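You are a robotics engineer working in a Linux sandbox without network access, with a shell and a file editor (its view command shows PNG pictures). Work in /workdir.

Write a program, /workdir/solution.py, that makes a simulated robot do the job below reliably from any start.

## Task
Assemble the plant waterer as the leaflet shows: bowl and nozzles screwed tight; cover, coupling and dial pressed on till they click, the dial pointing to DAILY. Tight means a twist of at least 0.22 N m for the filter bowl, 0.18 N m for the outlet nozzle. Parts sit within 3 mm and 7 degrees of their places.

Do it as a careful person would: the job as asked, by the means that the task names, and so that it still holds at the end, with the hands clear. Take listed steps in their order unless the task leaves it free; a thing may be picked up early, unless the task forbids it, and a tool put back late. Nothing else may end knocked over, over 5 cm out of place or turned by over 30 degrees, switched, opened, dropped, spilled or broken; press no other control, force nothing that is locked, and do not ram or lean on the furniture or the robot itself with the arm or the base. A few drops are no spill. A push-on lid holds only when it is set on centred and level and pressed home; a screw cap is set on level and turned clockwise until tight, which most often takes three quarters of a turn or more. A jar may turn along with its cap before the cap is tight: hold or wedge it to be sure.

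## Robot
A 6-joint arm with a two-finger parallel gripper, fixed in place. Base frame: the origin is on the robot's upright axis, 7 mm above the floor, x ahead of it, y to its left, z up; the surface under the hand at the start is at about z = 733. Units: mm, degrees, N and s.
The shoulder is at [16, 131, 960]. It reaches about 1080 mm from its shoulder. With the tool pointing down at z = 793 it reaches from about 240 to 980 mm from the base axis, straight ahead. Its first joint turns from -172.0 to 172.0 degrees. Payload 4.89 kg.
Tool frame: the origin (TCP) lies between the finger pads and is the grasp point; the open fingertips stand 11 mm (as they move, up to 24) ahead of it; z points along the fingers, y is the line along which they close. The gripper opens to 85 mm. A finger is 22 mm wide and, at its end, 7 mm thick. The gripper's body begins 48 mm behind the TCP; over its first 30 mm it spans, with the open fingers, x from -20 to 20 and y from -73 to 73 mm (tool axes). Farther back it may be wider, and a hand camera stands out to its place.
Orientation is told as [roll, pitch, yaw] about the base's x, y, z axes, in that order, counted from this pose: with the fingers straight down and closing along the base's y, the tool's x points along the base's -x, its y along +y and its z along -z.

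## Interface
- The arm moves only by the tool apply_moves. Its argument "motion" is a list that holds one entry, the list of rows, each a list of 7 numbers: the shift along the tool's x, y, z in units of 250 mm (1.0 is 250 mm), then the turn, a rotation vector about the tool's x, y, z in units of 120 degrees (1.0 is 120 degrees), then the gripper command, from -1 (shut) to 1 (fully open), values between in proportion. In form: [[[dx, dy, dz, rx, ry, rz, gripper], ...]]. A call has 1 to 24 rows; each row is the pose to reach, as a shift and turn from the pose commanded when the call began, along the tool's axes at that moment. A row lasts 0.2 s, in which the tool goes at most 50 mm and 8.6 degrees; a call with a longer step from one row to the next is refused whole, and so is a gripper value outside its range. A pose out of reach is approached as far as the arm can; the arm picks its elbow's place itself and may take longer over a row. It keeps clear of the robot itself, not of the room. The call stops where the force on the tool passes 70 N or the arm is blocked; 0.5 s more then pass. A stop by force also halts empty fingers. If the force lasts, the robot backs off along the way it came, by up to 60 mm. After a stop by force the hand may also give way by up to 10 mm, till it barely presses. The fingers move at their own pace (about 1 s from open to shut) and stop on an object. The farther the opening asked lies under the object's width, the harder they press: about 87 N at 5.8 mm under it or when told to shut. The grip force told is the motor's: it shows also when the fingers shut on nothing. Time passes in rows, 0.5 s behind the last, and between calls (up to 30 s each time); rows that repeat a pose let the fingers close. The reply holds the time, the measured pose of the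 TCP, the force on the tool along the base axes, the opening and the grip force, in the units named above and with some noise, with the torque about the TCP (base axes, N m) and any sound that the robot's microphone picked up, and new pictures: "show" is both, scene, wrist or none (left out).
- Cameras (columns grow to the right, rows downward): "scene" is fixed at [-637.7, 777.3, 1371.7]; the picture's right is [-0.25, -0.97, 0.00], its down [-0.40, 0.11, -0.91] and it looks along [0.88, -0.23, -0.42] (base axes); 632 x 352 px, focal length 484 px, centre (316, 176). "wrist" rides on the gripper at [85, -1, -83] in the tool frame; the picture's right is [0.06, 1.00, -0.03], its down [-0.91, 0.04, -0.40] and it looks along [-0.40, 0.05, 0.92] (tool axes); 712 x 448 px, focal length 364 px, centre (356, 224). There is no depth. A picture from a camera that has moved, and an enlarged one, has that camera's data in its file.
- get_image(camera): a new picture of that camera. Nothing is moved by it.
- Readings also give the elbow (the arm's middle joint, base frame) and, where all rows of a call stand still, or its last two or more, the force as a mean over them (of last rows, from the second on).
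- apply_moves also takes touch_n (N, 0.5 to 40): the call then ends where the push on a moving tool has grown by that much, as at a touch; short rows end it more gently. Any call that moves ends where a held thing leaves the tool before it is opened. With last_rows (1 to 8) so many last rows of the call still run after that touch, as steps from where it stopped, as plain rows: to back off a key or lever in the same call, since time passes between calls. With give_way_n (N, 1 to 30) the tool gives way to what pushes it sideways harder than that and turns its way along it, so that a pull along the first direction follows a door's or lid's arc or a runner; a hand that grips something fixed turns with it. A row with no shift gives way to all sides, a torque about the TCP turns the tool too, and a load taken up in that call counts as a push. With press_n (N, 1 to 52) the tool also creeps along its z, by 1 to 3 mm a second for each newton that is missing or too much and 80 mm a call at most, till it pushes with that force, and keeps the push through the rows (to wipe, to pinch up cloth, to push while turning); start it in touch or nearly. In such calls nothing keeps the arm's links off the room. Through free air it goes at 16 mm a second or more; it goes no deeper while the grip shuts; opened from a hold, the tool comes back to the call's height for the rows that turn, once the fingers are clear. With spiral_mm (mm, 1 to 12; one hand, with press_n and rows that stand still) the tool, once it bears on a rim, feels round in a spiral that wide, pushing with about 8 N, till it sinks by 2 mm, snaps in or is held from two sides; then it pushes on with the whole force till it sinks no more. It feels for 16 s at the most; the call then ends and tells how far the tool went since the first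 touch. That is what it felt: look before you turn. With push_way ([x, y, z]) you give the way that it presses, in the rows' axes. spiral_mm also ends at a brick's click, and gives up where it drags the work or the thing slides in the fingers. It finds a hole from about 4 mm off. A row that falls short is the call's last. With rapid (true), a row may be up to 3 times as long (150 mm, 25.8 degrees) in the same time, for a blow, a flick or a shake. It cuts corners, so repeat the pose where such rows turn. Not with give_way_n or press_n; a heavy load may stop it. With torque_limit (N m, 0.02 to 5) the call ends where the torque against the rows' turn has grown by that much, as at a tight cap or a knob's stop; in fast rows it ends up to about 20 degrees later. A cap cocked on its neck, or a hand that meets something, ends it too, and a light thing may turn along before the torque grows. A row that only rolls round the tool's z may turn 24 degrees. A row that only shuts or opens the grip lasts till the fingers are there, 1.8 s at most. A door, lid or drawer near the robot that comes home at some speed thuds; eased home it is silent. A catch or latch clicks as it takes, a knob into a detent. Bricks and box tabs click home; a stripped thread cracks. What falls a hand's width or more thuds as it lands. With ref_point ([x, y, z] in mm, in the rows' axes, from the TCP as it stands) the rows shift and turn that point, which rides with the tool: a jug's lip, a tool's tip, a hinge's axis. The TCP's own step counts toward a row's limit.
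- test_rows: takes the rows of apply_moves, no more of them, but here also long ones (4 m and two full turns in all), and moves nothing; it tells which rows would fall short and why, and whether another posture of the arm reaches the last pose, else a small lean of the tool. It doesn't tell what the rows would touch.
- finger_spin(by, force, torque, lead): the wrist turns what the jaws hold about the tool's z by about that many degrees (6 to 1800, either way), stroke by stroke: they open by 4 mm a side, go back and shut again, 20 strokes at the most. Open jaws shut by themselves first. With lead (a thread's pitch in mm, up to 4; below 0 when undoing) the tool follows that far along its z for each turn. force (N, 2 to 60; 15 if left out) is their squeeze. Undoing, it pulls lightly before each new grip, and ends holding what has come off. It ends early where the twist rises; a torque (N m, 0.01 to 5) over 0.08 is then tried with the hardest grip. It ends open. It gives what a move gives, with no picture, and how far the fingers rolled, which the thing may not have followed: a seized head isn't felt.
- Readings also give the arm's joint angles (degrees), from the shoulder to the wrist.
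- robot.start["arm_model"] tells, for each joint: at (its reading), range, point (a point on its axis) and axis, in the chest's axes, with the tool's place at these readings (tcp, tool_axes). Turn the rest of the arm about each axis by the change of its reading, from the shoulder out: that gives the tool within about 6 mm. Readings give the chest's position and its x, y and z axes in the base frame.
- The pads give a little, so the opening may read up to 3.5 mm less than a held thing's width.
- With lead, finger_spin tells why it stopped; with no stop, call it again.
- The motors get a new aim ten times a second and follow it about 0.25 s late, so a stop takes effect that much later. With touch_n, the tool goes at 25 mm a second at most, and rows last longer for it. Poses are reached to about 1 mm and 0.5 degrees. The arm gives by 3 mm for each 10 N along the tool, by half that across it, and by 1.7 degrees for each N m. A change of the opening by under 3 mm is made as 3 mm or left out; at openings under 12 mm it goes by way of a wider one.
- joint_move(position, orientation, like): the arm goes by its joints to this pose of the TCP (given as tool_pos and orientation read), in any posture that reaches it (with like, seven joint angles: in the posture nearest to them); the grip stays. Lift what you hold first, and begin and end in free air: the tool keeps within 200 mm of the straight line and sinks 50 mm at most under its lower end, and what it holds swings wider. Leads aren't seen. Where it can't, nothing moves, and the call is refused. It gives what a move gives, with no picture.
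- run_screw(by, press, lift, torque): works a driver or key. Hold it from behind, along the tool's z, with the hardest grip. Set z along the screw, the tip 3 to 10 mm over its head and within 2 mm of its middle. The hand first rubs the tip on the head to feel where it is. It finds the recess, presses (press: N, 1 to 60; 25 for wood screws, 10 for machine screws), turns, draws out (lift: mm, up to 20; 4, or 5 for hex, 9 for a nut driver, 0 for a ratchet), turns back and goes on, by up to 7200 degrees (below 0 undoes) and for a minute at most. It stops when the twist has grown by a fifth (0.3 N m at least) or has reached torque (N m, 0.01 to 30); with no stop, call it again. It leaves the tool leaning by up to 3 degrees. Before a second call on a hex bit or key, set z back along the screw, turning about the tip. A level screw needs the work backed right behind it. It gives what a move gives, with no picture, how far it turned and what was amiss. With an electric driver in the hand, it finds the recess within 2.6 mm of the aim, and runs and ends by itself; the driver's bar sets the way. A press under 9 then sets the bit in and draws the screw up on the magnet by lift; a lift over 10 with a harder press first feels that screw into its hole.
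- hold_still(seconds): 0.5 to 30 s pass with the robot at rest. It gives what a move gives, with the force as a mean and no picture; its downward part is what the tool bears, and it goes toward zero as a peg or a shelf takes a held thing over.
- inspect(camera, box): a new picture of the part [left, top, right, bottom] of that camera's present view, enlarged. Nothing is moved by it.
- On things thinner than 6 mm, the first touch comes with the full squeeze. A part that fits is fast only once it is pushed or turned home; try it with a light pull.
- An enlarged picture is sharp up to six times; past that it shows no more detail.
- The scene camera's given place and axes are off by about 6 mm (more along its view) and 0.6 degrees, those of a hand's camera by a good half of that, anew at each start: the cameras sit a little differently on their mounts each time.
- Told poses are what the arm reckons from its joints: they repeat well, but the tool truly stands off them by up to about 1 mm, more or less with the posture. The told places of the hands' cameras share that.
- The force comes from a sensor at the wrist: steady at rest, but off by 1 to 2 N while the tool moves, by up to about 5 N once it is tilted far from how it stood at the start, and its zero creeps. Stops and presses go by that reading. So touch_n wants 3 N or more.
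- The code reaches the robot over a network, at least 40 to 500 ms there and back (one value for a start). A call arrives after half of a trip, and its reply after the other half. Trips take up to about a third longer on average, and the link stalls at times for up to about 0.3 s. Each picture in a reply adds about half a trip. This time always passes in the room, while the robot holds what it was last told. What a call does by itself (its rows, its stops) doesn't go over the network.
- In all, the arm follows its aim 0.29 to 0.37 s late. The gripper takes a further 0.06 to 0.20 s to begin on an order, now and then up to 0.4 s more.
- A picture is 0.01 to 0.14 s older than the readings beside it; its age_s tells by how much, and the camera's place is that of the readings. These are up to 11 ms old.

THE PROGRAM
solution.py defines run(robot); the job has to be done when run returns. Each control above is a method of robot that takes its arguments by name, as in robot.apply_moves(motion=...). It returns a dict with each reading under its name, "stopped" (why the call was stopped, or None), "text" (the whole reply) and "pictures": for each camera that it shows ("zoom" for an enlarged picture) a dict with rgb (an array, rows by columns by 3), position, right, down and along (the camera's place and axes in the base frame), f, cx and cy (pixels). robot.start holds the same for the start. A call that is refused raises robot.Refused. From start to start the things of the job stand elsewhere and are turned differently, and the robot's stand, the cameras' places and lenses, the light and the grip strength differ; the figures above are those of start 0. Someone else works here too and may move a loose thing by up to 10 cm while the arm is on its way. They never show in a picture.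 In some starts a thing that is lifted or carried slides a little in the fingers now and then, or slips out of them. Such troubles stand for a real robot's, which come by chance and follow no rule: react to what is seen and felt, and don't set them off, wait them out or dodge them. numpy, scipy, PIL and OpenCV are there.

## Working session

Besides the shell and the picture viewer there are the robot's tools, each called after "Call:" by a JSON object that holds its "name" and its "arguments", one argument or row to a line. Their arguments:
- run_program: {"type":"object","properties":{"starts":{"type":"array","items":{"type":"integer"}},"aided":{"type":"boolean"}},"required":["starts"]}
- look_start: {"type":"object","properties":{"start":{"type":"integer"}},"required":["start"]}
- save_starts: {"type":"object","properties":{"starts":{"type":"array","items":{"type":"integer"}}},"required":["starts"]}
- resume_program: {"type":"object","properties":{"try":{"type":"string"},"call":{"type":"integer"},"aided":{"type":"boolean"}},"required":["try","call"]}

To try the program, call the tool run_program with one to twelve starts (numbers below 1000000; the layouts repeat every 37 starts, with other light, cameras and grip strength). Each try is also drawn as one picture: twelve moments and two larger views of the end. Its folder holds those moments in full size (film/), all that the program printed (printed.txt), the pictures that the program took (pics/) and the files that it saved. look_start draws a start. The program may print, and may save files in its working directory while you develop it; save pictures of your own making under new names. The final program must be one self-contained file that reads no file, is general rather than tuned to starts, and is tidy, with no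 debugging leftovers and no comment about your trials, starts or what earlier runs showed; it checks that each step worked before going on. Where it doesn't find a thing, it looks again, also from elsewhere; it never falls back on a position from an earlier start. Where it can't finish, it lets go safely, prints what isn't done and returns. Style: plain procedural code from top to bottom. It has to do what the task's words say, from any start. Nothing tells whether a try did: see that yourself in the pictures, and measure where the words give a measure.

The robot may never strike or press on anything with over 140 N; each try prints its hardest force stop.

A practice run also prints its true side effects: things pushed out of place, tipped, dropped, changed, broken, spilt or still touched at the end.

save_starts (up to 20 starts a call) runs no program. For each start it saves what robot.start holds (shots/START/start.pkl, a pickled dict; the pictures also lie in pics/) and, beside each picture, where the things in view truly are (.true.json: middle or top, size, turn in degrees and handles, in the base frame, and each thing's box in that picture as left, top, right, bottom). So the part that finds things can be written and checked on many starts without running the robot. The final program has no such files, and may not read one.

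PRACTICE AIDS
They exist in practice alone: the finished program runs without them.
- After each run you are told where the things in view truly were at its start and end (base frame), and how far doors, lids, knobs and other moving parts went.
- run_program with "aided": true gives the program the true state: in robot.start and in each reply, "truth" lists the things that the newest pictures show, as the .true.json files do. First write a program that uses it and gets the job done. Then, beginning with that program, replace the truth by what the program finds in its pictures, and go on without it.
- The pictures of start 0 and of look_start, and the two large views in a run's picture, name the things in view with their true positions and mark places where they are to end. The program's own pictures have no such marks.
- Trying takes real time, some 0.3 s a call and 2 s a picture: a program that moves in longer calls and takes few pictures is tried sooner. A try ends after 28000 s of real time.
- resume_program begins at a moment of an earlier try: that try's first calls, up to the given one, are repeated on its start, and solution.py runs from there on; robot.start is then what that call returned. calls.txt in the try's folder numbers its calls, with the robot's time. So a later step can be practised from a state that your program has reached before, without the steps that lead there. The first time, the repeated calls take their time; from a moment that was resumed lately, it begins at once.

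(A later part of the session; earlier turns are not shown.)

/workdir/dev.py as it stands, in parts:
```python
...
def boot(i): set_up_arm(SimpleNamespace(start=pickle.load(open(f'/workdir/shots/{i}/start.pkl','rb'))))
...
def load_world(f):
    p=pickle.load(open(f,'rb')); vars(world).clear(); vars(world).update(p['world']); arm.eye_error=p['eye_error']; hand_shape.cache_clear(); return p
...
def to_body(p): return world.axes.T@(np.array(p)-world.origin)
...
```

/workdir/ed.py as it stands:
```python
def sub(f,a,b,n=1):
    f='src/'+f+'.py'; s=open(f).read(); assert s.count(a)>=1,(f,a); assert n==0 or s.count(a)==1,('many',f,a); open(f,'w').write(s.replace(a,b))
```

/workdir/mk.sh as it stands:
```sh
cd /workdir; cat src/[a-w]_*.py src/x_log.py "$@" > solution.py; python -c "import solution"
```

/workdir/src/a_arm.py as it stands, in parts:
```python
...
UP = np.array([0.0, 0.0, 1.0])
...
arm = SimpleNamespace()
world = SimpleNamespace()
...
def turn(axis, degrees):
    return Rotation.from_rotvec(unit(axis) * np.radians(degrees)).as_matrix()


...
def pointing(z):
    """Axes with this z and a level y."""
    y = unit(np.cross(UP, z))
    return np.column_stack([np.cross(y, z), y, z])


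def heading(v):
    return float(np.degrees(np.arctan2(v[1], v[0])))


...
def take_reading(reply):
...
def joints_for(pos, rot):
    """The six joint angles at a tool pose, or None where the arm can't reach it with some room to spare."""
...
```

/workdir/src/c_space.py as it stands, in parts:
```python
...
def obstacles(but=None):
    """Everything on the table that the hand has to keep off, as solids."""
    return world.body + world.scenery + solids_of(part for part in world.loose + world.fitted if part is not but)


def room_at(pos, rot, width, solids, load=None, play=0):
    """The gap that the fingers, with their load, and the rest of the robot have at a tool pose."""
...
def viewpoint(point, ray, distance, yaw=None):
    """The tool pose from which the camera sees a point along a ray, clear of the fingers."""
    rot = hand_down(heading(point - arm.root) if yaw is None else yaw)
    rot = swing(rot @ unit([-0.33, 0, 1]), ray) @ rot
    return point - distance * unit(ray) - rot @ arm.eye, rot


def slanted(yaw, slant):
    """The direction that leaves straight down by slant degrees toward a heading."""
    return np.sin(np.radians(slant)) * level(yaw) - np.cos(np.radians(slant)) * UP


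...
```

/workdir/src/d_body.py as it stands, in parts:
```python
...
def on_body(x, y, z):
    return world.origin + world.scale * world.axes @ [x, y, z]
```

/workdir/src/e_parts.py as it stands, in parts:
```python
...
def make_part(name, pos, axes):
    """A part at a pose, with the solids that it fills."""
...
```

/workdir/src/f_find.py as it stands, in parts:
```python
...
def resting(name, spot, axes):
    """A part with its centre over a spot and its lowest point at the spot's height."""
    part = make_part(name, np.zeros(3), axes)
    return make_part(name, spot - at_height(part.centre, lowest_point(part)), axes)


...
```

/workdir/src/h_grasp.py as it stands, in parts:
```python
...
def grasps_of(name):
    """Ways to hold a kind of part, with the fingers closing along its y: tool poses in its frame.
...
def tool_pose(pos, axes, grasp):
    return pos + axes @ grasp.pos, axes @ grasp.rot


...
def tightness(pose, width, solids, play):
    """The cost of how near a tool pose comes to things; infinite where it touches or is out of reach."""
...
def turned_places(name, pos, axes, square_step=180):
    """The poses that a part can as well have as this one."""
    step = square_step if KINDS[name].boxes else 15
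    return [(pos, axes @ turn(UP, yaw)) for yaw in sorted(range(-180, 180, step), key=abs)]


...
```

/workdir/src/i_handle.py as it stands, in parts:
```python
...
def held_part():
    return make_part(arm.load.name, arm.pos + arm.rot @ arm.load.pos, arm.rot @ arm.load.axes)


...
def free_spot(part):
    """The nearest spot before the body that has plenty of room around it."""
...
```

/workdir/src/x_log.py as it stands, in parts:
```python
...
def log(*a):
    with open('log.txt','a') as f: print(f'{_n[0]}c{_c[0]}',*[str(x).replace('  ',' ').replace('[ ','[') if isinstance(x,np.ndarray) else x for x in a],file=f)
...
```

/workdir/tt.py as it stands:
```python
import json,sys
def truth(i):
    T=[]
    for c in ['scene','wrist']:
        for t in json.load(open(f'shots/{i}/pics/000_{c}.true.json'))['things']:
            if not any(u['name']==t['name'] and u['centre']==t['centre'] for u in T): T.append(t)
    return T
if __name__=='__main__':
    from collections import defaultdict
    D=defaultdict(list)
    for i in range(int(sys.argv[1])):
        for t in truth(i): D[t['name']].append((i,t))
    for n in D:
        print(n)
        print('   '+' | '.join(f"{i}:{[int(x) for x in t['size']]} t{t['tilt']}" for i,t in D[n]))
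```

View /workdir/v/a.png

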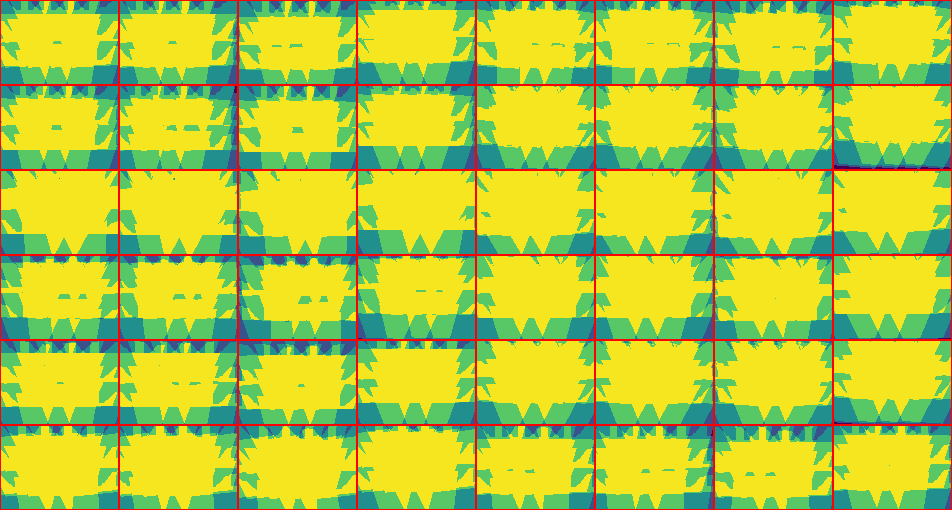

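```bash
cd /workdir && python - <<'E'
from ed import sub
sub('f_find','''    facing, poses = heading(world.axes[:, 1]), []
    offset = 40''','''    facing, solids, poses = heading(world.axes[:, 1]), obstacles(), []
    offset = 40''')
sub('f_find','enumerate((210, -40, -290))','enumerate((190, -50, -290))')
sub('f_find','''            options = [viewpoint(point, ray, 400, facing) for ray in rays]
            poses += [(pos, rot) for pos, rot in options
                      if joints_for(pos, rot) is not None and np.linalg.norm((pos - arm.root)[:2]) > 340][:1]
''','''            options = [viewpoint(point, ray, 410, facing) for ray in rays]
            poses += [(pos, rot) for pos, rot in options
                      if min(room_at(pos, rot, 85, solids)) > 10 and np.linalg.norm((pos - arm.root)[:2]) > 340][:1]
''')
sub('a_arm','(-530, -380)','(-530, -365)')
sub('j_fit','''    for slant in (0, 25, 40):
        top = slanted(heading(spot - arm.root) + 180 * top_first, 90 + slant * round(part.axes[2, 2]))
        places = [resting(part.name, spot, axes) for _, axes in turned_places(part.name, spot, pointing(top), 90)]
''','''    for slant, lift in ((0, 0), (25, 0), (40, 0), (30, 5)):
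        top = slanted(heading(spot - arm.root) + 180 * top_first, 90 + slant * round(part.axes[2, 2]))
        places = [resting(part.name, *place) for place in turned_places(part.name, spot + lift * UP, pointing(top), 90)]
''')
E
python t_cov.py new; OMP_NUM_THREADS=1 python t_chain.py 7
grep -h SETBACK runs/0{18,21,22,24}_start*/log.txt | sed 's/^[0-9c]* //' | cut -c1-110 | sort | uniq -c | sort -rn
for d in runs/0{18,21,22,24}_start*; do grep -B3 -E "SETBACK.*(left the tool|slipped|did not come)" $d/log.txt | grep -v "^--" | cut -c1-120 | sed "s|^|${d:5} |" ; done | grep -E "SETBACK|grip|load|lift" | head -70
```

```text
0 [ -24. -655.  227.] 45 [15, 15, 15, 15]
1 [ 148. -586.  221.] 50 [15, 15, 15, 15]
2 [  98. -627.  224.] 40 [15, 15, 15, 15]
3 [   2. -706.  223.] 48 [15, 15, 15, 15]
4 [ 101. -577.  217.] 39 [15, 15, 15, 15]
5 [ 128. -719.  224.] 41 [15, 15, 15, 15]
6 [ 152. -580.  211.] 43 [15, 15, 15, 15]
7 [  22. -639.  222.] 50 [15, 15, 15, 15]
8 [ 141. -655.  221.] 46 [15, 15, 15, 15]
9 [ -23. -707.  226.] 40 [15, 15, 15, 15]
10 [  32. -599.  230.] 45 [15, 15, 15, 15]
11 [  51. -584.  225.] 50 [15, 15, 15, 15]
red dripper 13s up:F0/5 over:NONE s0:S60/5F0/5 s100:S60/5F0/5 s260:L90/7S60/5F0/5 t:S60/7F0/5
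     55 SETBACK the fingers have missed the seal
     21 SETBACK the fingers can't get at the seal
      5 SETBACK the seal is not at its place
      5 SETBACK the seal did not come along
      4 SETBACK the seal is not to be seen
      4 SETBACK the dial does not sit right
      3 SETBACK the seal could not be turned the right way up
      3 SETBACK the battery could not be turned the right way up
      2 SETBACK the nozzle is not where it was
      2 SETBACK the arm was stopped on its way: stopped in row 4: the held thing left the tool; the commanded pose is 
      2 SETBACK the arm was stopped on its way: stopped in row 3: the held thing left the tool; the commanded pose is 
      1 SETBACK the seal is not where it was
      1 SETBACK the seal has slipped out of the fingers
      1 SETBACK the seal can't be seen from near by
      1 SETBACK the fingers have missed the dial
      1 SETBACK the battery did not come along
      1 SETBACK the arm was stopped on its way: stopped in row 16: the held thing left the tool; the commanded pose is
018_start5 219c802   grip w-0.4 f50 err [0.0 -0.1 0.1] F [-0.1 -0.6 0.2] s0.0
018_start5 219c805 SETBACK the arm was stopped on its way: stopped in row 3: the held thing left the tool; the commanded pose is no
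018_start9 52c163   grip w-0.2 f28 err [-0.0 -0.1 0.5] F [-0.3 0.7 2.2] s0.0
018_start9 52c165 SETBACK the arm was stopped on its way: stopped in row 16: the held thing left the tool; the commanded pose is no
021_start0 32c79   grip w-1.7 f3/3 err [-0.2 0.3 0.2] F [-0.2 -1.2 1.4] s0.6
021_start0 32c80   lift [-0.4 -0.2 44.3] [-0.4 0.2 -1.5] -1.722011945238485 1.5
021_start0 33c83 SETBACK the seal did not come along
021_start10 62c159   grip w-1.1 f3/3 err [-0.2 0.2 -0.3] F [-0.4 -0.4 1.0] s0.2
021_start10 62c160   lift [0.7  0.1 44.8] [-0.4 -0.3 -0.4] -1.05874412962784 1.9
021_start10 63c163 SETBACK the seal did not come along
021_start4 32c77   grip w-1.9 f3/3 err [-0.4 -0.3 0.2] F [-0.3 -0.2 0.6] s0.6
021_start4 32c78   lift [-0.1 -0.3 44.9] [-0.2 -0.6 -0.1] -1.8905399083355512 1.9
021_start4 33c81 SETBACK the seal did not come along
021_start9 48c120   grip w-0.9 f3/3 err [0.2 0.0 0.4] F [-0.5 0.3 2.5] s0.1
021_start9 48c123 SETBACK the seal has slipped out of the fingers
021_start9 63c165   grip w-0.9 f3/3 err [-0.4 -0.4 3.3] F [0.6 0.5 1.2] s0.3
021_start9 63c166   lift [-0.1 -0.3 45.1] [-0.3 0.7 -0.1] -0.9465367168080832 2.0
021_start9 64c169 SETBACK the seal did not come along
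021_start9 82c251 SETBACK the arm was stopped on its way: stopped in row 3: the held thing left the tool; the commanded pose is now
024_start0 135c525   grip w0.4 f83 err [0.4 0.2 0.8] F [-0.7 -0.5 -1.2] s0.4
024_start0 135c527 SETBACK the arm was stopped on its way: stopped in row 4: the held thing left the tool; the commanded pose is no
024_start10 66c233   grip w-0.2 f42 err [0.7 -0.2 -0.5] F [-0.3 -0.7 1.1] s0.2
024_start10 66c235 SETBACK the arm was stopped on its way: stopped in row 4: the held thing left the tool; the commanded pose is now
024_start10 81c277   grip w-0.2 f42 err [-0.8 -0.3 0.2] F [-0.2 -0.2 0.6] s0.3
024_start10 81c278   lift [-0.3 -1.2 44.5] [-0.4 -0.1 0.0] -13.006160060566566 32.3
024_start10 82c281 SETBACK the battery did not come along
024_start7 33c80   grip w-9.3 f6 err [-0.1 0.2 0.4] F [0.7 -0.1 1.7] s0.2
024_start7 33c81   lift [-0.1 -0.2 31.7] [0.3 -0.2 0.1] -9.557650993609936 0.3
024_start7 34c84 SETBACK the seal did not come along
```

```bash
cd /workdir && python - <<'E'
from ed import sub
sub('j_fit','''    for slant, lift in ((0, 0), (25, 0), (40, 0), (30, 5)):
        top = slanted(heading(spot - arm.root) + 180 * top_first, 90 + slant * round(part.axes[2, 2]))
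''','''    for (slant, lift), yaw in product(((0, 0), (25, 0), (40, 0), (30, 5)), (180 * top_first, 90, 0)):
        top = slanted(heading(spot - arm.root) + yaw, 90 + slant * round(part.axes[2, 2]))
''')
E
OMP_NUM_THREADS=1 python t_chain.py
```

```text
screen 65s up:F0/24 over:L135/17F60/19 s0:F60/19 s100:F60/19 s260:L90/22F60/19
bowl 70s up:F0/23 over:L135/24S60/24F0/23 s0:S60/24F0/23 s100:S60/24F0/23 s260:L90/22S60/24F0/23
battery 102s up:F0/11 over:L120/11F60/11 s0:F60/11 s100:F60/11 s260:L75/14F60/11
battery 112s up:L50/10F120/11 over:F180/12 s0:F120/11 s100:L105/14F120/11 s260:F120/11
cover 12s up:F0/17 over:L135/24S60/24F0/17 s0:S50/24F0/17 s100:S50/24F0/17 s260:L90/22S50/24F0/17 l0:L90/22S60/24F0/17 l180:S60/24F0/17
red dripper 74s up:F0/5 over:NONE s0:S60/5F0/5 s100:S60/5F0/5 s260:L90/7S60/5F0/5 t:S60/7F0/5
nozzle 33s up:F0/16 over:L135/17S60/12F0/16 s0:S60/12F0/16 s100:S60/12F0/16 s260:L90/20S60/12F0/16
dial 27s up:F0/12 over:L120/11S60/11F0/12 s0:S60/11F0/12 s100:S60/11F0/12 s260:L90/15S60/11F0/12
coupling 25s up:F0/21 over:L135/22S60/21F0/21 s0:S60/21F0/21 s100:S60/21F0/21 s260:L90/22S60/21F0/21
```

```bash
cd /workdir && cat > /tmp/e.py <<'E'
exec(open('dev.py').read())
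boot(10); load_world('runs/024_start10/v040.pkl'); arm.width=40
part=resting('red dripper',on_body(0,0,0)+world.axes@(120,-230,0),turn((0,1,0),180)); world.loose=[make_part(p.name,p.pos,p.axes) for p in world.loose if p.name!='red dripper']+[part]
sol=obstacles(but=part); spot=free_spot(part); print(world.scale,to_body(spot))
for g in grasps_of(part.name):
    t=min(tightness(tool_pose(part.pos,part.axes@turn(UP,y),g),g.width,sol,2) for y in range(0,360,60))
    if t<99:
        o=[]
        for slant,lift in ((40,0),(30,5),(30,8),(35,10)):
            top=slanted(heading(spot-arm.root),90-slant)
            o.append(min(tightness(tool_pose(p.pos,p.axes,g),g.width,sol,4) for p in [resting(part.name,*pl) for pl in turned_places(part.name,spot+lift*UP,pointing(top))]))
        print(g.lean,round(g.hold,1),round(g.highest,1),round(t,1),np.array(o))
E
python /tmp/e.py
```

```text
0.9290114328976119 [ 410. -150.    0.]
180 4.5 15.6 0.0 [inf inf inf  0.]
180 5.0 16.1 0.0 [inf inf inf  0.]
180 5.5 16.6 0.0 [inf inf inf  0.]
180 5.9 17.1 0.3 [inf inf inf  0.]
180 6.4 17.6 1.0 [inf inf inf  0.]
180 6.9 18.1 2.2 [inf inf inf  0.]
180 4.5 15.6 0.0 [inf inf inf  0.]
180 5.0 16.1 0.0 [inf inf inf  0.]
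180 5.5 16.6 0.0 [inf inf inf  0.]
180 5.9 17.1 0.3 [inf inf inf  0.]
180 6.4 17.6 1.0 [inf inf inf  0.]
180 6.9 18.1 2.2 [inf inf inf  0.]
```

```bash
cd /workdir && python - <<'E'
from ed import sub
sub('j_fit','(40, 0), (30, 5))','(40, 0), (35, 10))')
E
OMP_NUM_THREADS=1 python t_chain.py 7; grep -h "examine cover" runs/024_start*/log.txt runs/022_start*/log.txt; grep -l "examine cover" runs/024_start*/log.txt runs/022_start*/log.txt
```

```text
red dripper 24s up:F0/5 over:L180/6L105/7S60/5F0/5 s0:S60/5F0/5 s100:S60/5F0/5 s260:L90/7S60/5F0/5 t:S60/7F0/5
83c321 examine cover m0.87 sh0.99 [0.0 -0.6 -0.3] z -0.3 tilt 0
83c303 examine cover m0.65 sh0.99 [0.1 -0.2 -0.8] z -0.8 tilt 0
83c296 examine cover m0.80 sh0.96 [0.5 0.2 -1.1] z -1.1 tilt 0
100c355 examine cover m0.94 sh0.94 [-0.7 -1.1 -0.4] z -0.4 tilt 0
83c318 examine cover m0.87 sh0.98 [-0.3 -0.5 -0.4] z -0.4 tilt 0
83c293 examine cover m0.88 sh0.96 [0.5 -0.4 -0.7] z -0.7 tilt 0
83c299 examine cover m0.99 sh0.94 [-0.2 0.8 -0.3] z -0.3 tilt 0
87c406 examine cover m0.88 sh0.94 [0.8 -0.8 -0.1] z -0.1 tilt 0
runs/024_start0/log.txt
runs/024_start11/log.txt
runs/024_start6/log.txt
runs/024_start7/log.txt
runs/024_start8/log.txt
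runs/022_start1/log.txt
runs/022_start3/log.txt
runs/022_start4/log.txt
```

```bash
cd /workdir && cat > src/x7.py <<'E'
# practice only: the hand lets go of a carried part on purpose, to exercise the recovery
_pick,_send=pick,send
_D=SimpleNamespace(rows=None,done=set(),rng=None)
def pick(part,grasp):
    _D.rows=None
    _pick(part,grasp)
    if _D.rng is None: _D.rng=np.random.default_rng(int(abs(world.origin[0])*1e4)%99991)
    if len(world.steps) not in _D.done and _D.rng.random()<.75: _D.rows=int(_D.rng.integers(1,30))
def send(poses,**o):
    if _D.rows is not None and arm.load and not o:
        if _D.rows<len(poses):
            n=_D.rows; _D.rows=None; _D.done.add(len(world.steps))
            r=_send(poses[:n+1])
            if r['stopped']: return r
            p=held_part(); log('NOTE drop',p.name,'at',np.round(world.axes.T@(p.centre-world.origin)).astype(int))
            w=arm.opening; arm.opening=min(85,max(arm.width+8,48*(p.name=='seal'))); _send([(arm.pos,arm.rot)]*4); arm.opening=w; r=_send([(arm.pos,arm.rot)]*3)
            arm.load_width=np.inf; r['stopped']='left the tool (made)'; return r
        _D.rows-=len(poses)
    elif o: _D.rows=None
    return _send(poses,**o)
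_check=check_load
def check_load():
    _D.rows=None; _check()
_assemble=assemble
def assemble():
    _assemble()
    while world.steps:
        log('NOTE FAILED',world.steps.pop(0).name); _assemble()
E
sh mk.sh src/x7.py
```

```text
(no output)
```

Call:
{"name": "run_program", "arguments": {
  "starts": [10,5,9,2]
}}

```text
start 10: the program ran to its end; ended at 4723 s after 2163 calls; force stops 0; side effects: drip nozzle on the floor; picture: runs/025_start10/film.png
truly, at the start (base frame, mm): filter seal middle [299.0, 713.0, 750.0], turned -40.0 degrees; filter screen middle [792.0, 364.0, 753.0], turned 40.0 degrees; timer battery middle [199.0, 461.0, 754.0], turned -109.0 degrees; timer battery middle [226.0, 780.0, 759.0], turned -40.0 degrees; blue dripper middle [457.0, 592.0, 740.0], turned 109.0 degrees; red dripper middle [242.0, 576.0, 740.0], turned -153.0 degrees; yellow dripper middle [391.0, 318.0, 740.0], turned -137.0 degrees; white dripper middle [294.0, 848.0, 740.0], turned -20.0 degrees; filter bowl middle [794.0, 134.0, 750.0], turned -121.0 degrees; battery cover middle [636.0, -66.0, 747.0], turned -154.0 degrees; hose coupling middle [631.0, 440.0, 744.0], turned -110.0 degrees; outlet nozzle middle [512.0, 190.0, 742.0], turned 160.0 degrees; outlet nozzle middle [922.0, 326.0, 742.0], turned 111.0 degrees; outlet nozzle middle [564.0, 496.0, 742.0], turned 172.0 degrees; outlet nozzle middle [570.0, 151.0, 742.0], turned -3.0 degrees; parts block middle [248.0, 719.0, 742.0], turned -40.0 degrees
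truly, at the end (base frame, mm): filter seal middle [414.0, 494.0, 768.0], turned 122.0 degrees; filter screen middle [205.0, 447.0, 742.0], turned 135.0 degrees; timer battery middle [454.0, 453.0, 789.0], turned 138.0 degrees; timer battery middle [471.0, 435.0, 789.0], turned 175.0 degrees; yellow dripper middle [580.0, 104.0, 736.0], turned 86.0 degrees; filter bowl middle [414.0, 494.0, 802.0], turned -61.0 degrees; battery cover middle [551.0, 195.0, 747.0], turned -37.0 degrees; timer dial middle [501.0, 406.0, 776.0], turned -45.0 degrees; hose coupling middle [375.0, 533.0, 793.0], turned 41.0 degrees; outlet nozzle middle [569.0, 337.0, 787.0], turned 70.0 degrees; outlet nozzle middle [637.0, 269.0, 787.0], turned -18.0 degrees; outlet nozzle middle [535.0, 372.0, 787.0], turned 12.0 degrees; parts block middle [248.0, 719.0, 742.0], turned -40.0 degrees; leaflet middle [758.0, 659.0, 871.0], turned -40.0 degrees
Setback: the arm was stopped on its way: left the tool (made)
Setback: the arm was stopped on its way: left the tool (made)
Setback: the arm was stopped on its way: left the tool (made)
Setback: the cover is not to be seen
Setback: the arm was stopped on its way: left the tool (made)
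Setback: the cover does not go onto its place
Setback: row 1 steps farther than a row can; nothing moved
Setback: the cover does not go onto its place
Setback: the arm was stopped on its way: left the tool (made)
Setback: the arm was stopped on its way: left the tool (made)
Setback: row 1 steps farther than a row can; nothing moved
Setback: the yellow dripper is not where it was
Setback: row 1 steps farther than a row can; nothing moved
Setback: row 1 steps farther than a row can; nothing moved
Setback: the arm was stopped on its way: left the tool (made)
Setback: the arm was stopped on its way: left the tool (made)
Setback: row 1 steps farther than a row can; nothing moved
Setback: the arm was stopped on its way: left the tool (made)
Setback: row 1 steps farther than a row can; nothing moved
Setback: the nozzle did not come along
Setback: row 1 steps farther than a row can; nothing moved
Setback: row 1 steps farther than a row can; nothing moved
Setback: row 1 steps farther than a row can; nothing moved
Setback: row 1 steps farther than a row can; nothing moved
Setback: the arm was stopped on its way: left the tool (made)
Setback: row 1 steps farther than a row can; nothing moved
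Setback: the arm was stopped on its way: left the tool (made)
The waterer is assembled.

start 5: the program ran to its end; ended at 5799 s after 2575 calls; force stops 0; side effects: drip yellow on the floor; picture: runs/025_start5/film.png
truly, at the start (base frame, mm): filter seal middle [437.0, 801.0, 757.0], turned -60.0 degrees; filter screen middle [769.0, 201.0, 760.0], turned -178.0 degrees; timer battery middle [303.0, 703.0, 760.0], turned -51.0 degrees; timer battery middle [390.0, 894.0, 766.0], turned -60.0 degrees; blue dripper middle [630.0, 831.0, 746.0], turned -45.0 degrees; red dripper middle [474.0, 705.0, 746.0], turned 146.0 degrees; yellow dripper middle [403.0, 566.0, 746.0], turned 24.0 degrees; white dripper middle [523.0, 739.0, 746.0], turned -131.0 degrees; filter bowl middle [581.0, 251.0, 756.0], turned -77.0 degrees; battery cover middle [477.0, 391.0, 754.0], turned 62.0 degrees; timer dial middle [701.0, 519.0, 744.0], turned -155.0 degrees; hose coupling middle [524.0, 850.0, 750.0], turned 65.0 degrees; outlet nozzle middle [644.0, 687.0, 748.0], turned 109.0 degrees; outlet nozzle middle [567.0, 787.0, 748.0], turned 60.0 degrees; outlet nozzle middle [631.0, 615.0, 748.0], turned -104.0 degrees; outlet nozzle middle [728.0, 420.0, 748.0], turned -51.0 degrees
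truly, at the end (base frame, mm): filter seal middle [476.0, 621.0, 775.0], turned -32.0 degrees; filter screen middle [475.0, 620.0, 810.0], turned -81.0 degrees; red dripper middle [626.0, 445.0, 785.0], turned -123.0 degrees; white dripper middle [691.0, 368.0, 785.0], turned 122.0 degrees; filter bowl middle [228.0, 601.0, 756.0], turned -142.0 degrees; battery cover middle [523.0, 565.0, 808.0], turned -49.0 degrees; timer dial middle [665.0, 497.0, 744.0], turned -90.0 degrees; hose coupling middle [437.0, 665.0, 802.0], turned 87.0 degrees; outlet nozzle middle [637.0, 918.0, 754.0], turned -106.0 degrees; outlet nozzle middle [576.0, 755.0, 754.0], turned 172.0 degrees; outlet nozzle middle [640.0, 522.0, 748.0], turned -139.0 degrees; outlet nozzle middle [592.0, 483.0, 795.0], turned -127.0 degrees; parts block middle [389.0, 826.0, 748.0], turned -60.0 degrees
Setback: the arm was stopped on its way: left the tool (made)
Setback: the arm was stopped on its way: left the tool (made)
Setback: the arm was stopped on its way: left the tool (made)
Setback: the bowl does not go onto its place
Setback: the bowl does not go onto its place
Setback: the bowl does not go onto its place
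Setback: the bowl is not where it was
Setback: the arm was stopped on its way: left the tool (made)
Setback: the arm was stopped on its way: left the tool (made)
Setback: the blue dripper is not where it was
Setback: the fingers met something on their way to the blue dripper
Setback: the fingers met something on their way to the blue dripper
Setback: the arm was stopped on its way: left the tool (made)
Setback: the arm was stopped on its way: stopped in row 15: the held thing left the tool; the commanded pose is now the measured one
Setback: the arm was stopped on its way: left the tool (made)
Setback: the yellow dripper is not to be seen
Setback: the yellow dripper is not to be seen
Setback: the yellow dripper is not to be seen
Setback: the yellow dripper is not to be seen
Setback: the arm was stopped on its way: left the tool (made)
Setback: the fingers can't get at the nozzle
Setback: the fingers can't get at the nozzle
Setback: the fingers can't get at the nozzle
Setback: the fingers can't get at the nozzle
Setback: the fingers can't get at the nozzle
Setback: the arm was stopped on its way: left the tool (made)
Setback: the fingers can't get at the nozzle
Setback: the fingers can't get at the nozzle
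Setback: the fingers can't get at the nozzle
Setback: the fingers can't get at the nozzle
Setback: the arm was stopped on its way: left the tool (made)
Setback: the nozzle can't be seen from near by
Setback: the nozzle can't be seen from near by
Setback: the nozzle can't be seen from near by
Setback: the arm was stopped on its way: left the tool (made)
Setback: the fingers met something on their way to the dial
Setback: the fingers met something on their way to the dial
Setback: the fingers met something on their way to the dial
Setback: the fingers met something on their way to the dial
Setback: the arm was stopped on its way: left the tool (made)
The waterer is assembled.

start 9: the program ran to its end; ended at 6376 s after 2569 calls; force stops 0; side effects: none; picture: runs/025_start9/film.png
truly, at the start (base frame, mm): filter seal middle [388.0, 529.0, 756.0], turned -76.0 degrees; filter screen middle [778.0, 383.0, 759.0], turned 88.0 degrees; timer battery middle [367.0, 821.0, 760.0], turned -61.0 degrees; timer battery middle [340.0, 623.0, 766.0], turned 167.0 degrees; blue dripper middle [492.0, 653.0, 745.0], turned -2.0 degrees; red dripper middle [606.0, 552.0, 745.0], turned -163.0 degrees; yellow dripper middle [548.0, 682.0, 745.0], turned -47.0 degrees; white dripper middle [387.0, 771.0, 745.0], turned -87.0 degrees; filter bowl middle [990.0, 226.0, 755.0], turned -110.0 degrees; battery cover middle [944.0, 40.0, 753.0], turned 166.0 degrees; timer dial middle [646.0, 117.0, 743.0], turned 161.0 degrees; hose coupling middle [820.0, 466.0, 749.0], turned -34.0 degrees; outlet nozzle middle [716.0, 608.0, 747.0], turned 89.0 degrees; outlet nozzle middle [741.0, 542.0, 747.0], turned -150.0 degrees; outlet nozzle middle [551.0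, 422.0, 748.0], turned 170.0 degrees; outlet nozzle middle [808.0, 56.0, 747.0], turned -27.0 degrees
truly, at the end (base frame, mm): 
Setback: the arm was stopped on its way: left the tool (made)
Setback: the arm was stopped on its way: left the tool (made)
Setback: the arm was stopped on its way: left the tool (made)
Setback: the arm was stopped on its way: left the tool (made)
Setback: the arm was stopped on its way: left the tool (made)
Setback: the cover does not go onto its place
Setback: the cover does not go onto its place
Setback: the cover does not go onto its place
Setback: the cover does not go onto its place
Setback: the arm was stopped on its way: left the tool (made)
Setback: the blue dripper is not where it was
Setback: the blue dripper is not where it was
Setback: the arm was stopped on its way: left the tool (made)
Setback: the red dripper is not where it was
Setback: the red dripper is not where it was
Setback: the fingers met something on their way to the red dripper
Setback: the red dripper is not to be seen
Setback: the arm was stopped on its way: left the tool (made)
Setback: the arm was stopped on its way: left the tool (made)
Setback: the arm was stopped on its way: left the tool (made)
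Setback: the nozzle is not where it was
Setback: the arm was stopped on its way: left the tool (made)
Setback: the arm was stopped on its way: left the tool (made)
Setback: the arm was stopped on its way: left the tool (made)
Setback: the arm was stopped on its way: left the tool (made)
The waterer is assembled.

start 2: the program ran to its end; ended at 3945 s after 1952 calls; force stops 0; side effects: none; picture: runs/025_start2/film.png
truly, at the start (base frame, mm): filter seal middle [494.0, 675.0, 756.0], turned 84.0 degrees; filter screen middle [669.0, -1.0, 759.0], turned 180.0 degrees; timer battery middle [317.0, 837.0, 760.0], turned -91.0 degrees; timer battery middle [511.0, 778.0, 766.0], turned 40.0 degrees; blue dripper middle [385.0, 496.0, 745.0], turned -146.0 degrees; red dripper middle [397.0, 483.0, 745.0], turned -146.0 degrees; yellow dripper middle [231.0, 496.0, 745.0], turned 160.0 degrees; white dripper middle [576.0, 535.0, 745.0], turned 49.0 degrees; filter bowl middle [450.0, 395.0, 756.0], turned -52.0 degrees; battery cover middle [648.0, 409.0, 753.0], turned 137.0 degrees; timer dial middle [605.0, 456.0, 744.0], turned -153.0 degrees; hose coupling middle [884.0, 67.0, 750.0], turned 66.0 degrees; outlet nozzle middle [494.0, 321.0, 748.0], turned 148.0 degrees; outlet nozzle middle [827.0, 358.0, 748.0], turned -171.0 degrees; outlet nozzle middle [601.0, 669.0, 748.0], turned 70.0 degrees; outlet nozzle middle [865.0, 248.0, 748.0], turned 74.0 degrees
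truly, at the end (base frame, mm): filter seal middle [432.0, 532.0, 775.0], turned 40.0 degrees; filter bowl middle [433.0, 532.0, 810.0], turned 55.0 degrees; battery cover middle [480.0, 475.0, 808.0], turned -50.0 degrees; timer dial middle [516.0, 431.0, 783.0], turned -50.0 degrees; hose coupling middle [871.0, -10.0, 750.0], turned 171.0 degrees; outlet nozzle middle [646.0, 275.0, 794.0], turned -101.0 degrees; outlet nozzle middle [581.0, 353.0, 794.0], turned -117.0 degrees; outlet nozzle middle [613.0, 314.0, 794.0], turned 4.0 degrees; outlet nozzle middle [548.0, 392.0, 794.0], turned -35.0 degrees
Setback: the arm was stopped on its way: left the tool (made)
Setback: the arm was stopped on its way: left the tool (made)
Setback: row 1 steps farther than a row can; nothing moved
Setback: the arm was stopped on its way: left the tool (made)
Setback: the arm was stopped on its way: left the tool (made)
Setback: the arm was stopped on its way: left the tool (made)
Setback: the arm was stopped on its way: left the tool (made)
Setback: row 1 steps farther than a row can; nothing moved
Setback: the arm was stopped on its way: left the tool (made)
Setback: row 1 steps farther than a row can; nothing moved
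Setback: row 1 steps farther than a row can; nothing moved
Setback: the arm was stopped on its way: left the tool (made)
Setback: the arm was stopped on its way: stopped in row 13: the held thing left the tool; the commanded pose is now the measured one
Setback: the arm was stopped on its way: left the tool (made)
Setback: the arm was stopped on its way: left the tool (made)
Setback: row 1 steps farther than a row can; nothing moved
Setback: the coupling is not where it was
Setback: the fingers can't get at the coupling
Setback: row 1 steps farther than a row can; nothing moved
Setback: the fingers can't get at the coupling
Setback: row 1 steps farther than a row can; nothing moved
The waterer is assembled.
```

```bash
cd /workdir && for i in 10 5 9 2; do echo "-- $i"; grep -E "NOTE|SETBACK|END" runs/025_start$i/log.txt | grep -v "(made)" | sed 's/SETBACK the //; s/NOTE //; s/SETBACK row 1.*/ROW/; s/  */ /g' | cut -c1-60 | tr '\n' ';'; echo; done
```

```text
-- 10
37c94 drop seal at [-221 48 88];82c283 drop bowl at [-69 2 153];132c465 drop battery at [-331 56 161];156c542 cover is not to be seen;176c598 drop cover at [463 -225 127];202c688 cover does not go onto its place;218c740 ROW;244c822 cover does not go onto its place;244c823 FAILED cover;258c875 drop red dripper at [-248 -65 112];293c991 drop yellow dripper at [145 -46 86];310c1038 ROW;335c1108 yellow dripper is not where it was;350c1153 ROW;365c1193 ROW;365c1193 FAILED yellow dripper;370c1210 drop white dripper at [-406 163 86];417c1376 drop nozzle at [267 -149 63];432c1421 ROW;482c1591 drop nozzle at [299 -73 105];497c1637 ROW;524c1714 nozzle did not come along;539c1757 ROW;554c1801 ROW;554c1801 FAILED nozzle;554c1804 ROW;569c1845 ROW;598c1936 drop dial at [406 61 103];613c1979 ROW;642c2078 drop coupling at [212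 35 106];666c2163 END wall 3426 cpu 583;
-- 5
37c90 drop seal at [-194 67 91];67c218 drop screen at [145 -21 112];96c308 drop bowl at [299 -156 71];122c395 bowl does not go onto its place;149c484 bowl does not go onto its place;176c571 bowl does not go onto its place;197c628 bowl is not where it was;197c628 FAILED bowl;202c647 drop battery at [-189 -58 142];249c822 drop blue dripper at [-221 -150 41];280c919 blue dripper is not where it was;312c1019 fingers met something on their way to the blue drip;332c1073 fingers met something on their way to the blue drip;367c1189 drop red dripper at [157 -1 110];393c1274 arm was stopped on its way: stopped in row 15: the ;428c1385 drop yellow dripper at [84 -38 90];443c1422 yellow dripper is not to be seen;458c1459 yellow dripper is not to be seen;473c1497 yellow dripper is not to be seen;488c1535 yellow dripper is not to be seen;488c1535 FAILED yellow dripper;517c1642 drop nozzle at [-14 171 133];536c1690 fingers can't get at the nozzle;555c1737 fingers can't get at the nozzle;574c1786 fingers can't get at the nozzle;593c1831 fingers can't get at the nozzle;593c1831 FAILED nozzle;597c1840 fingers can't get at the nozzle;617c1894 drop nozzle at [ 4 57 132];636c1943 fingers can't get at the nozzle;655c1990 fingers can't get at the nozzle;674c2037 fingers can't get at the nozzle;674c2037 FAILED nozzle;678c2044 fingers can't get at the nozzle;698c2098 drop nozzle at [-157 86 56];713c2137 nozzle can't be seen from near by;728c2174 nozzle can't be seen from near by;743c2213 nozzle can't be seen from near by;743c2213 FAILED nozzle;748c2231 drop dial at [138 92 86];768c2287 fingers met something on their way to the dial;788c2341 fingers met something on their way to the dial;808c2396 fingers met something on their way to the dial;828c2448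 fingers met something on their way to the dial;828c2448 FAILED dial;833c2469 drop coupling at [-215 -51 58];863c2575 END wall 4461 cpu 1072;
-- 9
48c161 drop screen at [-56 7 115];77c253 drop bowl at [393 21 68];112c375 drop battery at [-360 43 168];147c502 drop battery at [13 0 123];182c632 drop cover at [243 -1 134];208c714 cover does not go onto its place;235c804 cover does not go onto its place;262c901 cover does not go onto its place;289c992 cover does not go onto its place;290c999 FAILED cover;295c1021 drop blue dripper at [-10 15 134];320c1091 blue dripper is not where it was;345c1160 blue dripper is not where it was;386c1300 drop red dripper at [90 18 90];412c1383 red dripper is not where it was;432c1431 red dripper is not where it was;470c1559 fingers met something on their way to the red dripp;485c1600 red dripper is not to be seen;485c1600 FAILED red dripper;490c1619 drop yellow dripper at [-236 105 90];537c1787 drop white dripper at [-100 -194 54];593c1984 drop nozzle at [-33 119 103];618c2054 nozzle is not where it was;647c2143 drop nozzle at [140 -150 111];676c2237 drop nozzle at [-40 -150 57];711c2352 drop dial at [203 -130 86];740c2457 drop coupling at [224 -97 118];770c2569 END wall 4372 cpu 565;
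-- 2
47c162 drop screen at [277 -98 114];76c254 drop bowl at [198 -95 71];93c302 ROW;128c423 drop battery at [-105 26 165];181c622 drop blue dripper at [-75 -72 53];222c763 drop red dripper at [91 -20 110];257c880 drop yellow dripper at [210 -1 88];274c927 ROW;318c1074 drop nozzle at [427 -46 58];333c1116 ROW;348c1159 ROW;383c1277 drop nozzle at [333 114 58];403c1338 arm was stopped on its way: stopped in row 13: the ;438c1458 drop nozzle at [-200 -60 76];473c1575 drop nozzle at [243 -110 53];488c1618 ROW;532c1774 coupling is not where it was;551c1819 fingers can't get at the coupling;566c1864 ROW;585c1909 fingers can't get at the coupling;600c1951 ROW;600c1951 FAILED coupling;600c1952 END wall 2737 cpu 360;
```

```bash
cd /workdir && cat trc.sh; sed -n '1,400p' runs/025_start2/trace.txt | awk '$1>=292 && $1<=305' | cut -c1-260
```

```text
sed -n "$2p" runs/$1/trace.txt | sed -E "s/, 'push_way': \[[^]]*\]//; s/apply_moves//; s/stops so far: [0-9]+, the hardest at [0-9]+ N//; s/mean force: \[[^]]*\]//" | cut -c1-${3:-170}
292 apply_moves  15 [94.9, 385.9, 1040.2] [-0.2, 0.4, 40.9] [-1.0, -0.1, 0.7] [0.01, -0.15, 0.03] 85.1 0.1 out of reach, approached as far as the arm can: row 1 (row 1: the arm would meet the robot's body; short by 38.0 mm and 1.0 degrees)
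293 get_image  
294 apply_moves  20 [94.9, 385.9, 1040.2] [-0.2, 0.4, 40.9] [-1.1, 0.2, 0.1] [-0.04, -0.15, 0.03] 85.1 0.0 out of reach, approached as far as the arm can: row 1 (row 1: the arm would meet the robot's body; short by 39.0 mm and 1.0 degrees)
295 apply_moves  20 [94.9, 385.9, 1040.2] [-0.2, 0.4, 40.9] [-1.1, 0.0, 0.2] [0.0, -0.16, 0.02] 85.1 0.1 out of reach, approached as far as the arm can: row 1 (row 1: the arm would meet the robot's body; short by 39.0 mm and 1.0 degrees)
296 get_image  
297 apply_moves  15 [96.9, 386.1, 1040.2] [-0.2, 0.4, 40.9] [-1.6, 0.1, -0.3] [-0.05, -0.24, 0.01] 85.1 0.0 out of reach, approached as far as the arm can: row 1 (row 1: the arm would meet the robot's body; short by 36.0 mm and 1.0 degrees)
298 apply_moves  23 [96.9, 386.1, 1040.2] [-0.2, 0.4, 40.9] [-1.5, 0.1, -0.3] [-0.04, -0.23, 0.01] 85.1 0.0 out of reach, approached as far as the arm can: row 1 (row 1: the arm would meet the robot's body; short by 25.0 mm and 0.0 degrees)
299 get_image  
300 inspect  
301 apply_moves  24 [96.9, 386.1, 1040.2] [-0.2, 0.4, 40.9] [-1.4, 0.3, 0.0] [-0.07, -0.21, 0.0] 85.1 0.0 out of reach, approached as far as the arm can: row 1 (row 1: the arm would meet the robot's body; short by 19.0 mm and 7.0 degrees)
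303 apply_moves  3 [96.9, 386.1, 1040.2] [-0.2, 0.4, 40.9] [-2.0, -0.2, -0.1] [-0.01, -0.3, 0.01] 85.1 0.1 mean force: [-1.54, 0.21, -0.15]
304 apply_moves  3 [96.9, 386.1, 1040.2] [-0.2, 0.4, 40.9] [-1.3, 0.1, 0.0] [-0.04, -0.19, 0.0] 85.1 0.0 mean force: [-1.54, 0.23, -0.17]
305 apply_moves  15 [382.6, 810.6, 1038.3] [14.7, -10.2, 42.9] [-1.2, -0.2, 0.0] [0.06, -0.17, -0.07] 85.1 0.0 mean force: [-0.8, 0.76, 0.42]
```

```bash
cd /workdir && for i in 2 10 5 9; do echo -- $i; grep -c "out of reach" runs/025_start$i/trace.txt; grep "out of reach" runs/025_start$i/trace.txt | grep -v "can: row 1 " | sed -E 's/\[[^]]*\] \[[^]]*\] [0-9.]+ [0-9.]+ out of reach, approached as far as the arm can//' | cut -c1-190 | head -5; done; grep -c "out of reach" runs/02[124]_start*/trace.txt | tr '\n' ' '; cat > /tmp/e.py <<'E'
exec(open('dev.py').read())
boot(2); print(arm.root,arm.upper,arm.fore,arm.side,arm.wrist,arm.hand); print(np.array(arm.robot.start['arm_model']['point']))
take_reading(dict(tool_pos=[94.9, 385.9, 1040.2],orientation=[-0.2, 0.4, 40.9],gripper_width=1,grip_force=1,contact_force=[0,0,0],torque=[0,0,0])); print(joints_for(arm.pos,arm.rot))
E
python /tmp/e.py
```

```text
-- 2
96
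67 apply_moves  9 [153.2, 371.1, 1040.8] [0.2, 2.1, 39.8] : row 2 (row 2: the arm would meet the robot's body; short by 20.0 mm and 1.0 degrees)
285 apply_moves  8 [93.8, 386.2, 1040.2] [-0.1, 0.4, 40.9] : row 6 (row 6: the arm would meet the robot's body; short by 35.0 mm and 1.0 degrees)
653 apply_moves  8 [143.5, 380.0, 1039.3] [0.1, 0.5, 39.8] : row 6 (row 6: the arm would meet the robot's body; short by 5.0 mm and 0.0 degrees)
910 apply_moves  8 [76.6, 386.2, 1039.5] [-0.1, 0.2, 40.7] : row 6 (row 6: the arm would meet the robot's body; short by 26.0 mm and 1.0 degrees)
1105 apply_moves  9 [139.3, 372.1, 1041.2] [0.5, 3.7, 40.0] : row 3 (row 3: the arm would meet the robot's body; short by 29.0 mm and 1.0 degrees)
-- 10
146
123 apply_moves  8 [31.1, 398.1, 1040.7] [-0.1, 0.3, 46.2] : row 5 (row 5: the arm would meet the robot's body; short by 17.0 mm and 0.0 degrees)
126 apply_moves  10 [68.4, 380.0, 1040.6] [-0.1, 2.5, 45.2] : row 2 (row 2: the arm would meet the robot's body; short by 34.0 mm and 2.0 degrees)
496 apply_moves  8 [102.5, 387.0, 1041.5] [-0.1, 0.4, 45.7] : row 6 (row 6: the arm would meet the robot's body; short by 30.0 mm and 1.0 degrees)
726 apply_moves  8 [75.6, 386.2, 1039.3] [0.0, -0.1, 45.4] : row 6 (row 6: the arm would meet the robot's body; short by 20.0 mm and 1.0 degrees)
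906 apply_moves  8 [94.0, 386.5, 1041.9] [0.1, 0.5, 46.2] : row 5 (row 5: the arm would meet the robot's body; short by 25.0 mm and 1.0 degrees)
-- 5
6
1769 apply_moves  8 [226.5, 338.1, 1039.9] [0.1, 0.1, 42.0] : row 4 (row 4: the arm would meet the robot's body; short by 7.0 mm and 0.0 degrees)
-- 9
40
534 apply_moves  8 [202.3, 358.0, 1044.6] [-0.2, 0.3, 40.3] : row 6 (row 6: the arm would meet the robot's body; short by 21.0 mm and 1.0 degrees)
841 apply_moves  8 [196.8, 359.0, 1044.5] [-0.2, 0.5, 41.2] : row 5 (row 5: the arm would meet the robot's body; short by 23.0 mm and 0.0 degrees)
1332 apply_moves  8 [190.8, 363.9, 1043.6] [0.1, 0.0, 41.2] : row 5 (row 5: the arm would meet the robot's body; short by 6.0 mm and 0.0 degrees)
1589 apply_moves  8 [204.9, 355.8, 1043.6] [0.1, 0.0, 41.2] : row 5 (row 5: the arm would meet the robot's body; short by 24.0 mm and 0.0 degrees)
2175 apply_moves  8 [188.9, 363.7, 1044.2] [0.1, 0.1, 41.0] : row 5 (row 5: the arm would meet the robot's body; short by 18.0 mm and 0.0 degrees)
runs/021_start0/trace.txt:0 runs/021_start1/trace.txt:0 runs/021_start10/trace.txt:0 runs/021_start11/trace.txt:0 runs/021_start2/trace.txt:0 runs/021_start3/trace.txt:0 runs/021_start4/trace.txt:0 runs/021_start5/trace.txt:0 runs/021_start6/trace.txt:0 runs/021_start7/trace.txt:0 runs/021_start8/trace.txt:0 runs/021_start9/trace.txt:0 runs/022_start1/trace.txt:0 runs/022_start3/trace.txt:0 runs/022_start4/trace.txt:0 runs/022_start7/trace.txt:0 runs/024_start0/trace.txt:0 runs/024_start10/trace.txt:10 runs/024_start11/trace.txt:0 runs/024_start6/trace.txt:0 runs/024_start7/trace.txt:0 runs/024_start8/trace.txt:0 [ 59.9   0.1 959.8] 424.96126132959677 391.9868103919142 134.02008 100.03287999999998 242.03898999999998
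[[ 60.    0.    0. ]
 [-48.1  85.7   0. ]
 [-48.1  85.7   0. ]
 [ 80.5  37.1 422.9]
 [322.  341.7 372.4]
 [222.4 420.6 372.4]
 [284.6 499.  272.4]]
[ 64.59 -16.02 118.58 102.12  90.02  23.69]
```

```bash
cd /workdir && cat > /tmp/e.py <<'E'
exec(open('dev.py').read())
import ast
boot(2); arm.limits=arm.limits*3
S=set(); OK=[]
for f in glob.glob('runs/0*/trace.txt'):
    for l in open(f):
        m=re.search(r' (\[[-\d., ]+\]) (\[[-\d., ]+\]) \[',l)
        if not m or 'apply_moves' not in l: continue
        take_reading(dict(tool_pos=ast.literal_eval(m[1]),orientation=ast.literal_eval(m[2]),gripper_width=1,grip_force=1,contact_force=[0,0,0],torque=[0,0,0]))
        j=joints_for(arm.pos,arm.rot)
        if j is None: continue
        if 'out of reach' in l: S.add((tuple(np.round(j[:5]).astype(int).tolist()),int(np.linalg.norm((arm.pos-arm.root)[:2])),int(arm.pos[2]),re.search(r'\(row \d+: ([^;]*)',l)[1][-12:]))
        else: OK.append([*j,np.linalg.norm((arm.pos-arm.root)[:2]),arm.pos[2]])
S=sorted(S)
for s in S[::max(1,len(S)//22)]: print(s)
OK=np.array(OK); print(len(OK)); print(OK[np.argsort(OK[:,1])[:200:20]].round()); print(OK[np.argsort(-OK[:,2])[:100:20]].round())
E
python /tmp/e.py
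```

```text
((43, -18, 120, 102, 90), 376, 1039, "robot's body")
((47, -17, 125, 119, 80), 432, 1033, "robot's body")
((49, -17, 118, 101, 90), 384, 1044, "robot's body")
((50, -17, 119, 102, 90), 386, 1043, "robot's body")
((56, -16, 117, 93, 86), 367, 1043, "robot's body")
((56, -16, 118, 98, 89), 380, 1040, "robot's body")
((57, -16, 119, 102, 90), 388, 1039, "robot's body")
((60, -16, 119, 103, 90), 389, 1039, "robot's body")
((63, -16, 118, 100, 89), 383, 1039, "robot's body")
((64, -16, 117, 94, 84), 373, 1042, "robot's body")
((64, -16, 119, 102, 90), 387, 1040, "robot's body")
((65, -16, 117, 94, 84), 373, 1042, "robot's body")
((65, -16, 118, 102, 90), 388, 1041, "robot's body")
((65, -16, 119, 103, 90), 387, 1039, "robot's body")
((66, -16, 119, 103, 90), 386, 1039, "robot's body")
((67, -16, 119, 102, 90), 385, 1039, "robot's body")
((67, -16, 119, 103, 90), 386, 1039, "robot's body")
((68, -16, 118, 99, 88), 377, 1041, "robot's body")
((69, -17, 119, 102, 90), 383, 1040, "robot's body")
((70, -17, 125, 117, 112), 386, 1040, "robot's body")
((71, -16, 124, 116, 113), 389, 1040, "robot's body")
((73, -15, 118, 103, 90), 395, 1040, "robot's body")
((74, -14, 117, 103, 90), 399, 1040, "robot's body")
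((80, -13, 116, 103, 90), 408, 1040, "robot's body")
19064
[[ -28.  -23.  123.  100.   90.  -72.  343. 1041.]
 [ -27.  -20.  121.  101.   91.  -71.  366. 1041.]
 [  -2.  -17.  120.  102.   90.  -43.  380. 1040.]
 [  25.  -16.  119.  102.   90.  -20.  385. 1041.]
 [  68.  -16.  119.  102.   90.   27.  387. 1040.]
 [  60.  -16.  119.  103.   90.   20.  389. 1040.]
 [  14.  -15.  117.  102.   90.  -36.  397. 1048.]
 [  26.  -14.  116.  102.   90.  -13.  403. 1047.]
 [  26.  -13.  116.  103.   90.  -15.  407. 1039.]
 [   5.  -11.  115.  103.   90.  -35.  418. 1044.]]
[[  63.   29.  154.  220.   73.  -21.  456.  813.]
 [  47.   22.  144.  177.   80.  -41.  433.  759.]
 [  57.   36.  143.  190.   31.  103.  510.  811.]
 [  26.   14.  140.  181.   78.  -22.  508.  857.]
 [  15.   14.  138.  137.   47. -111.  454.  829.]]
```

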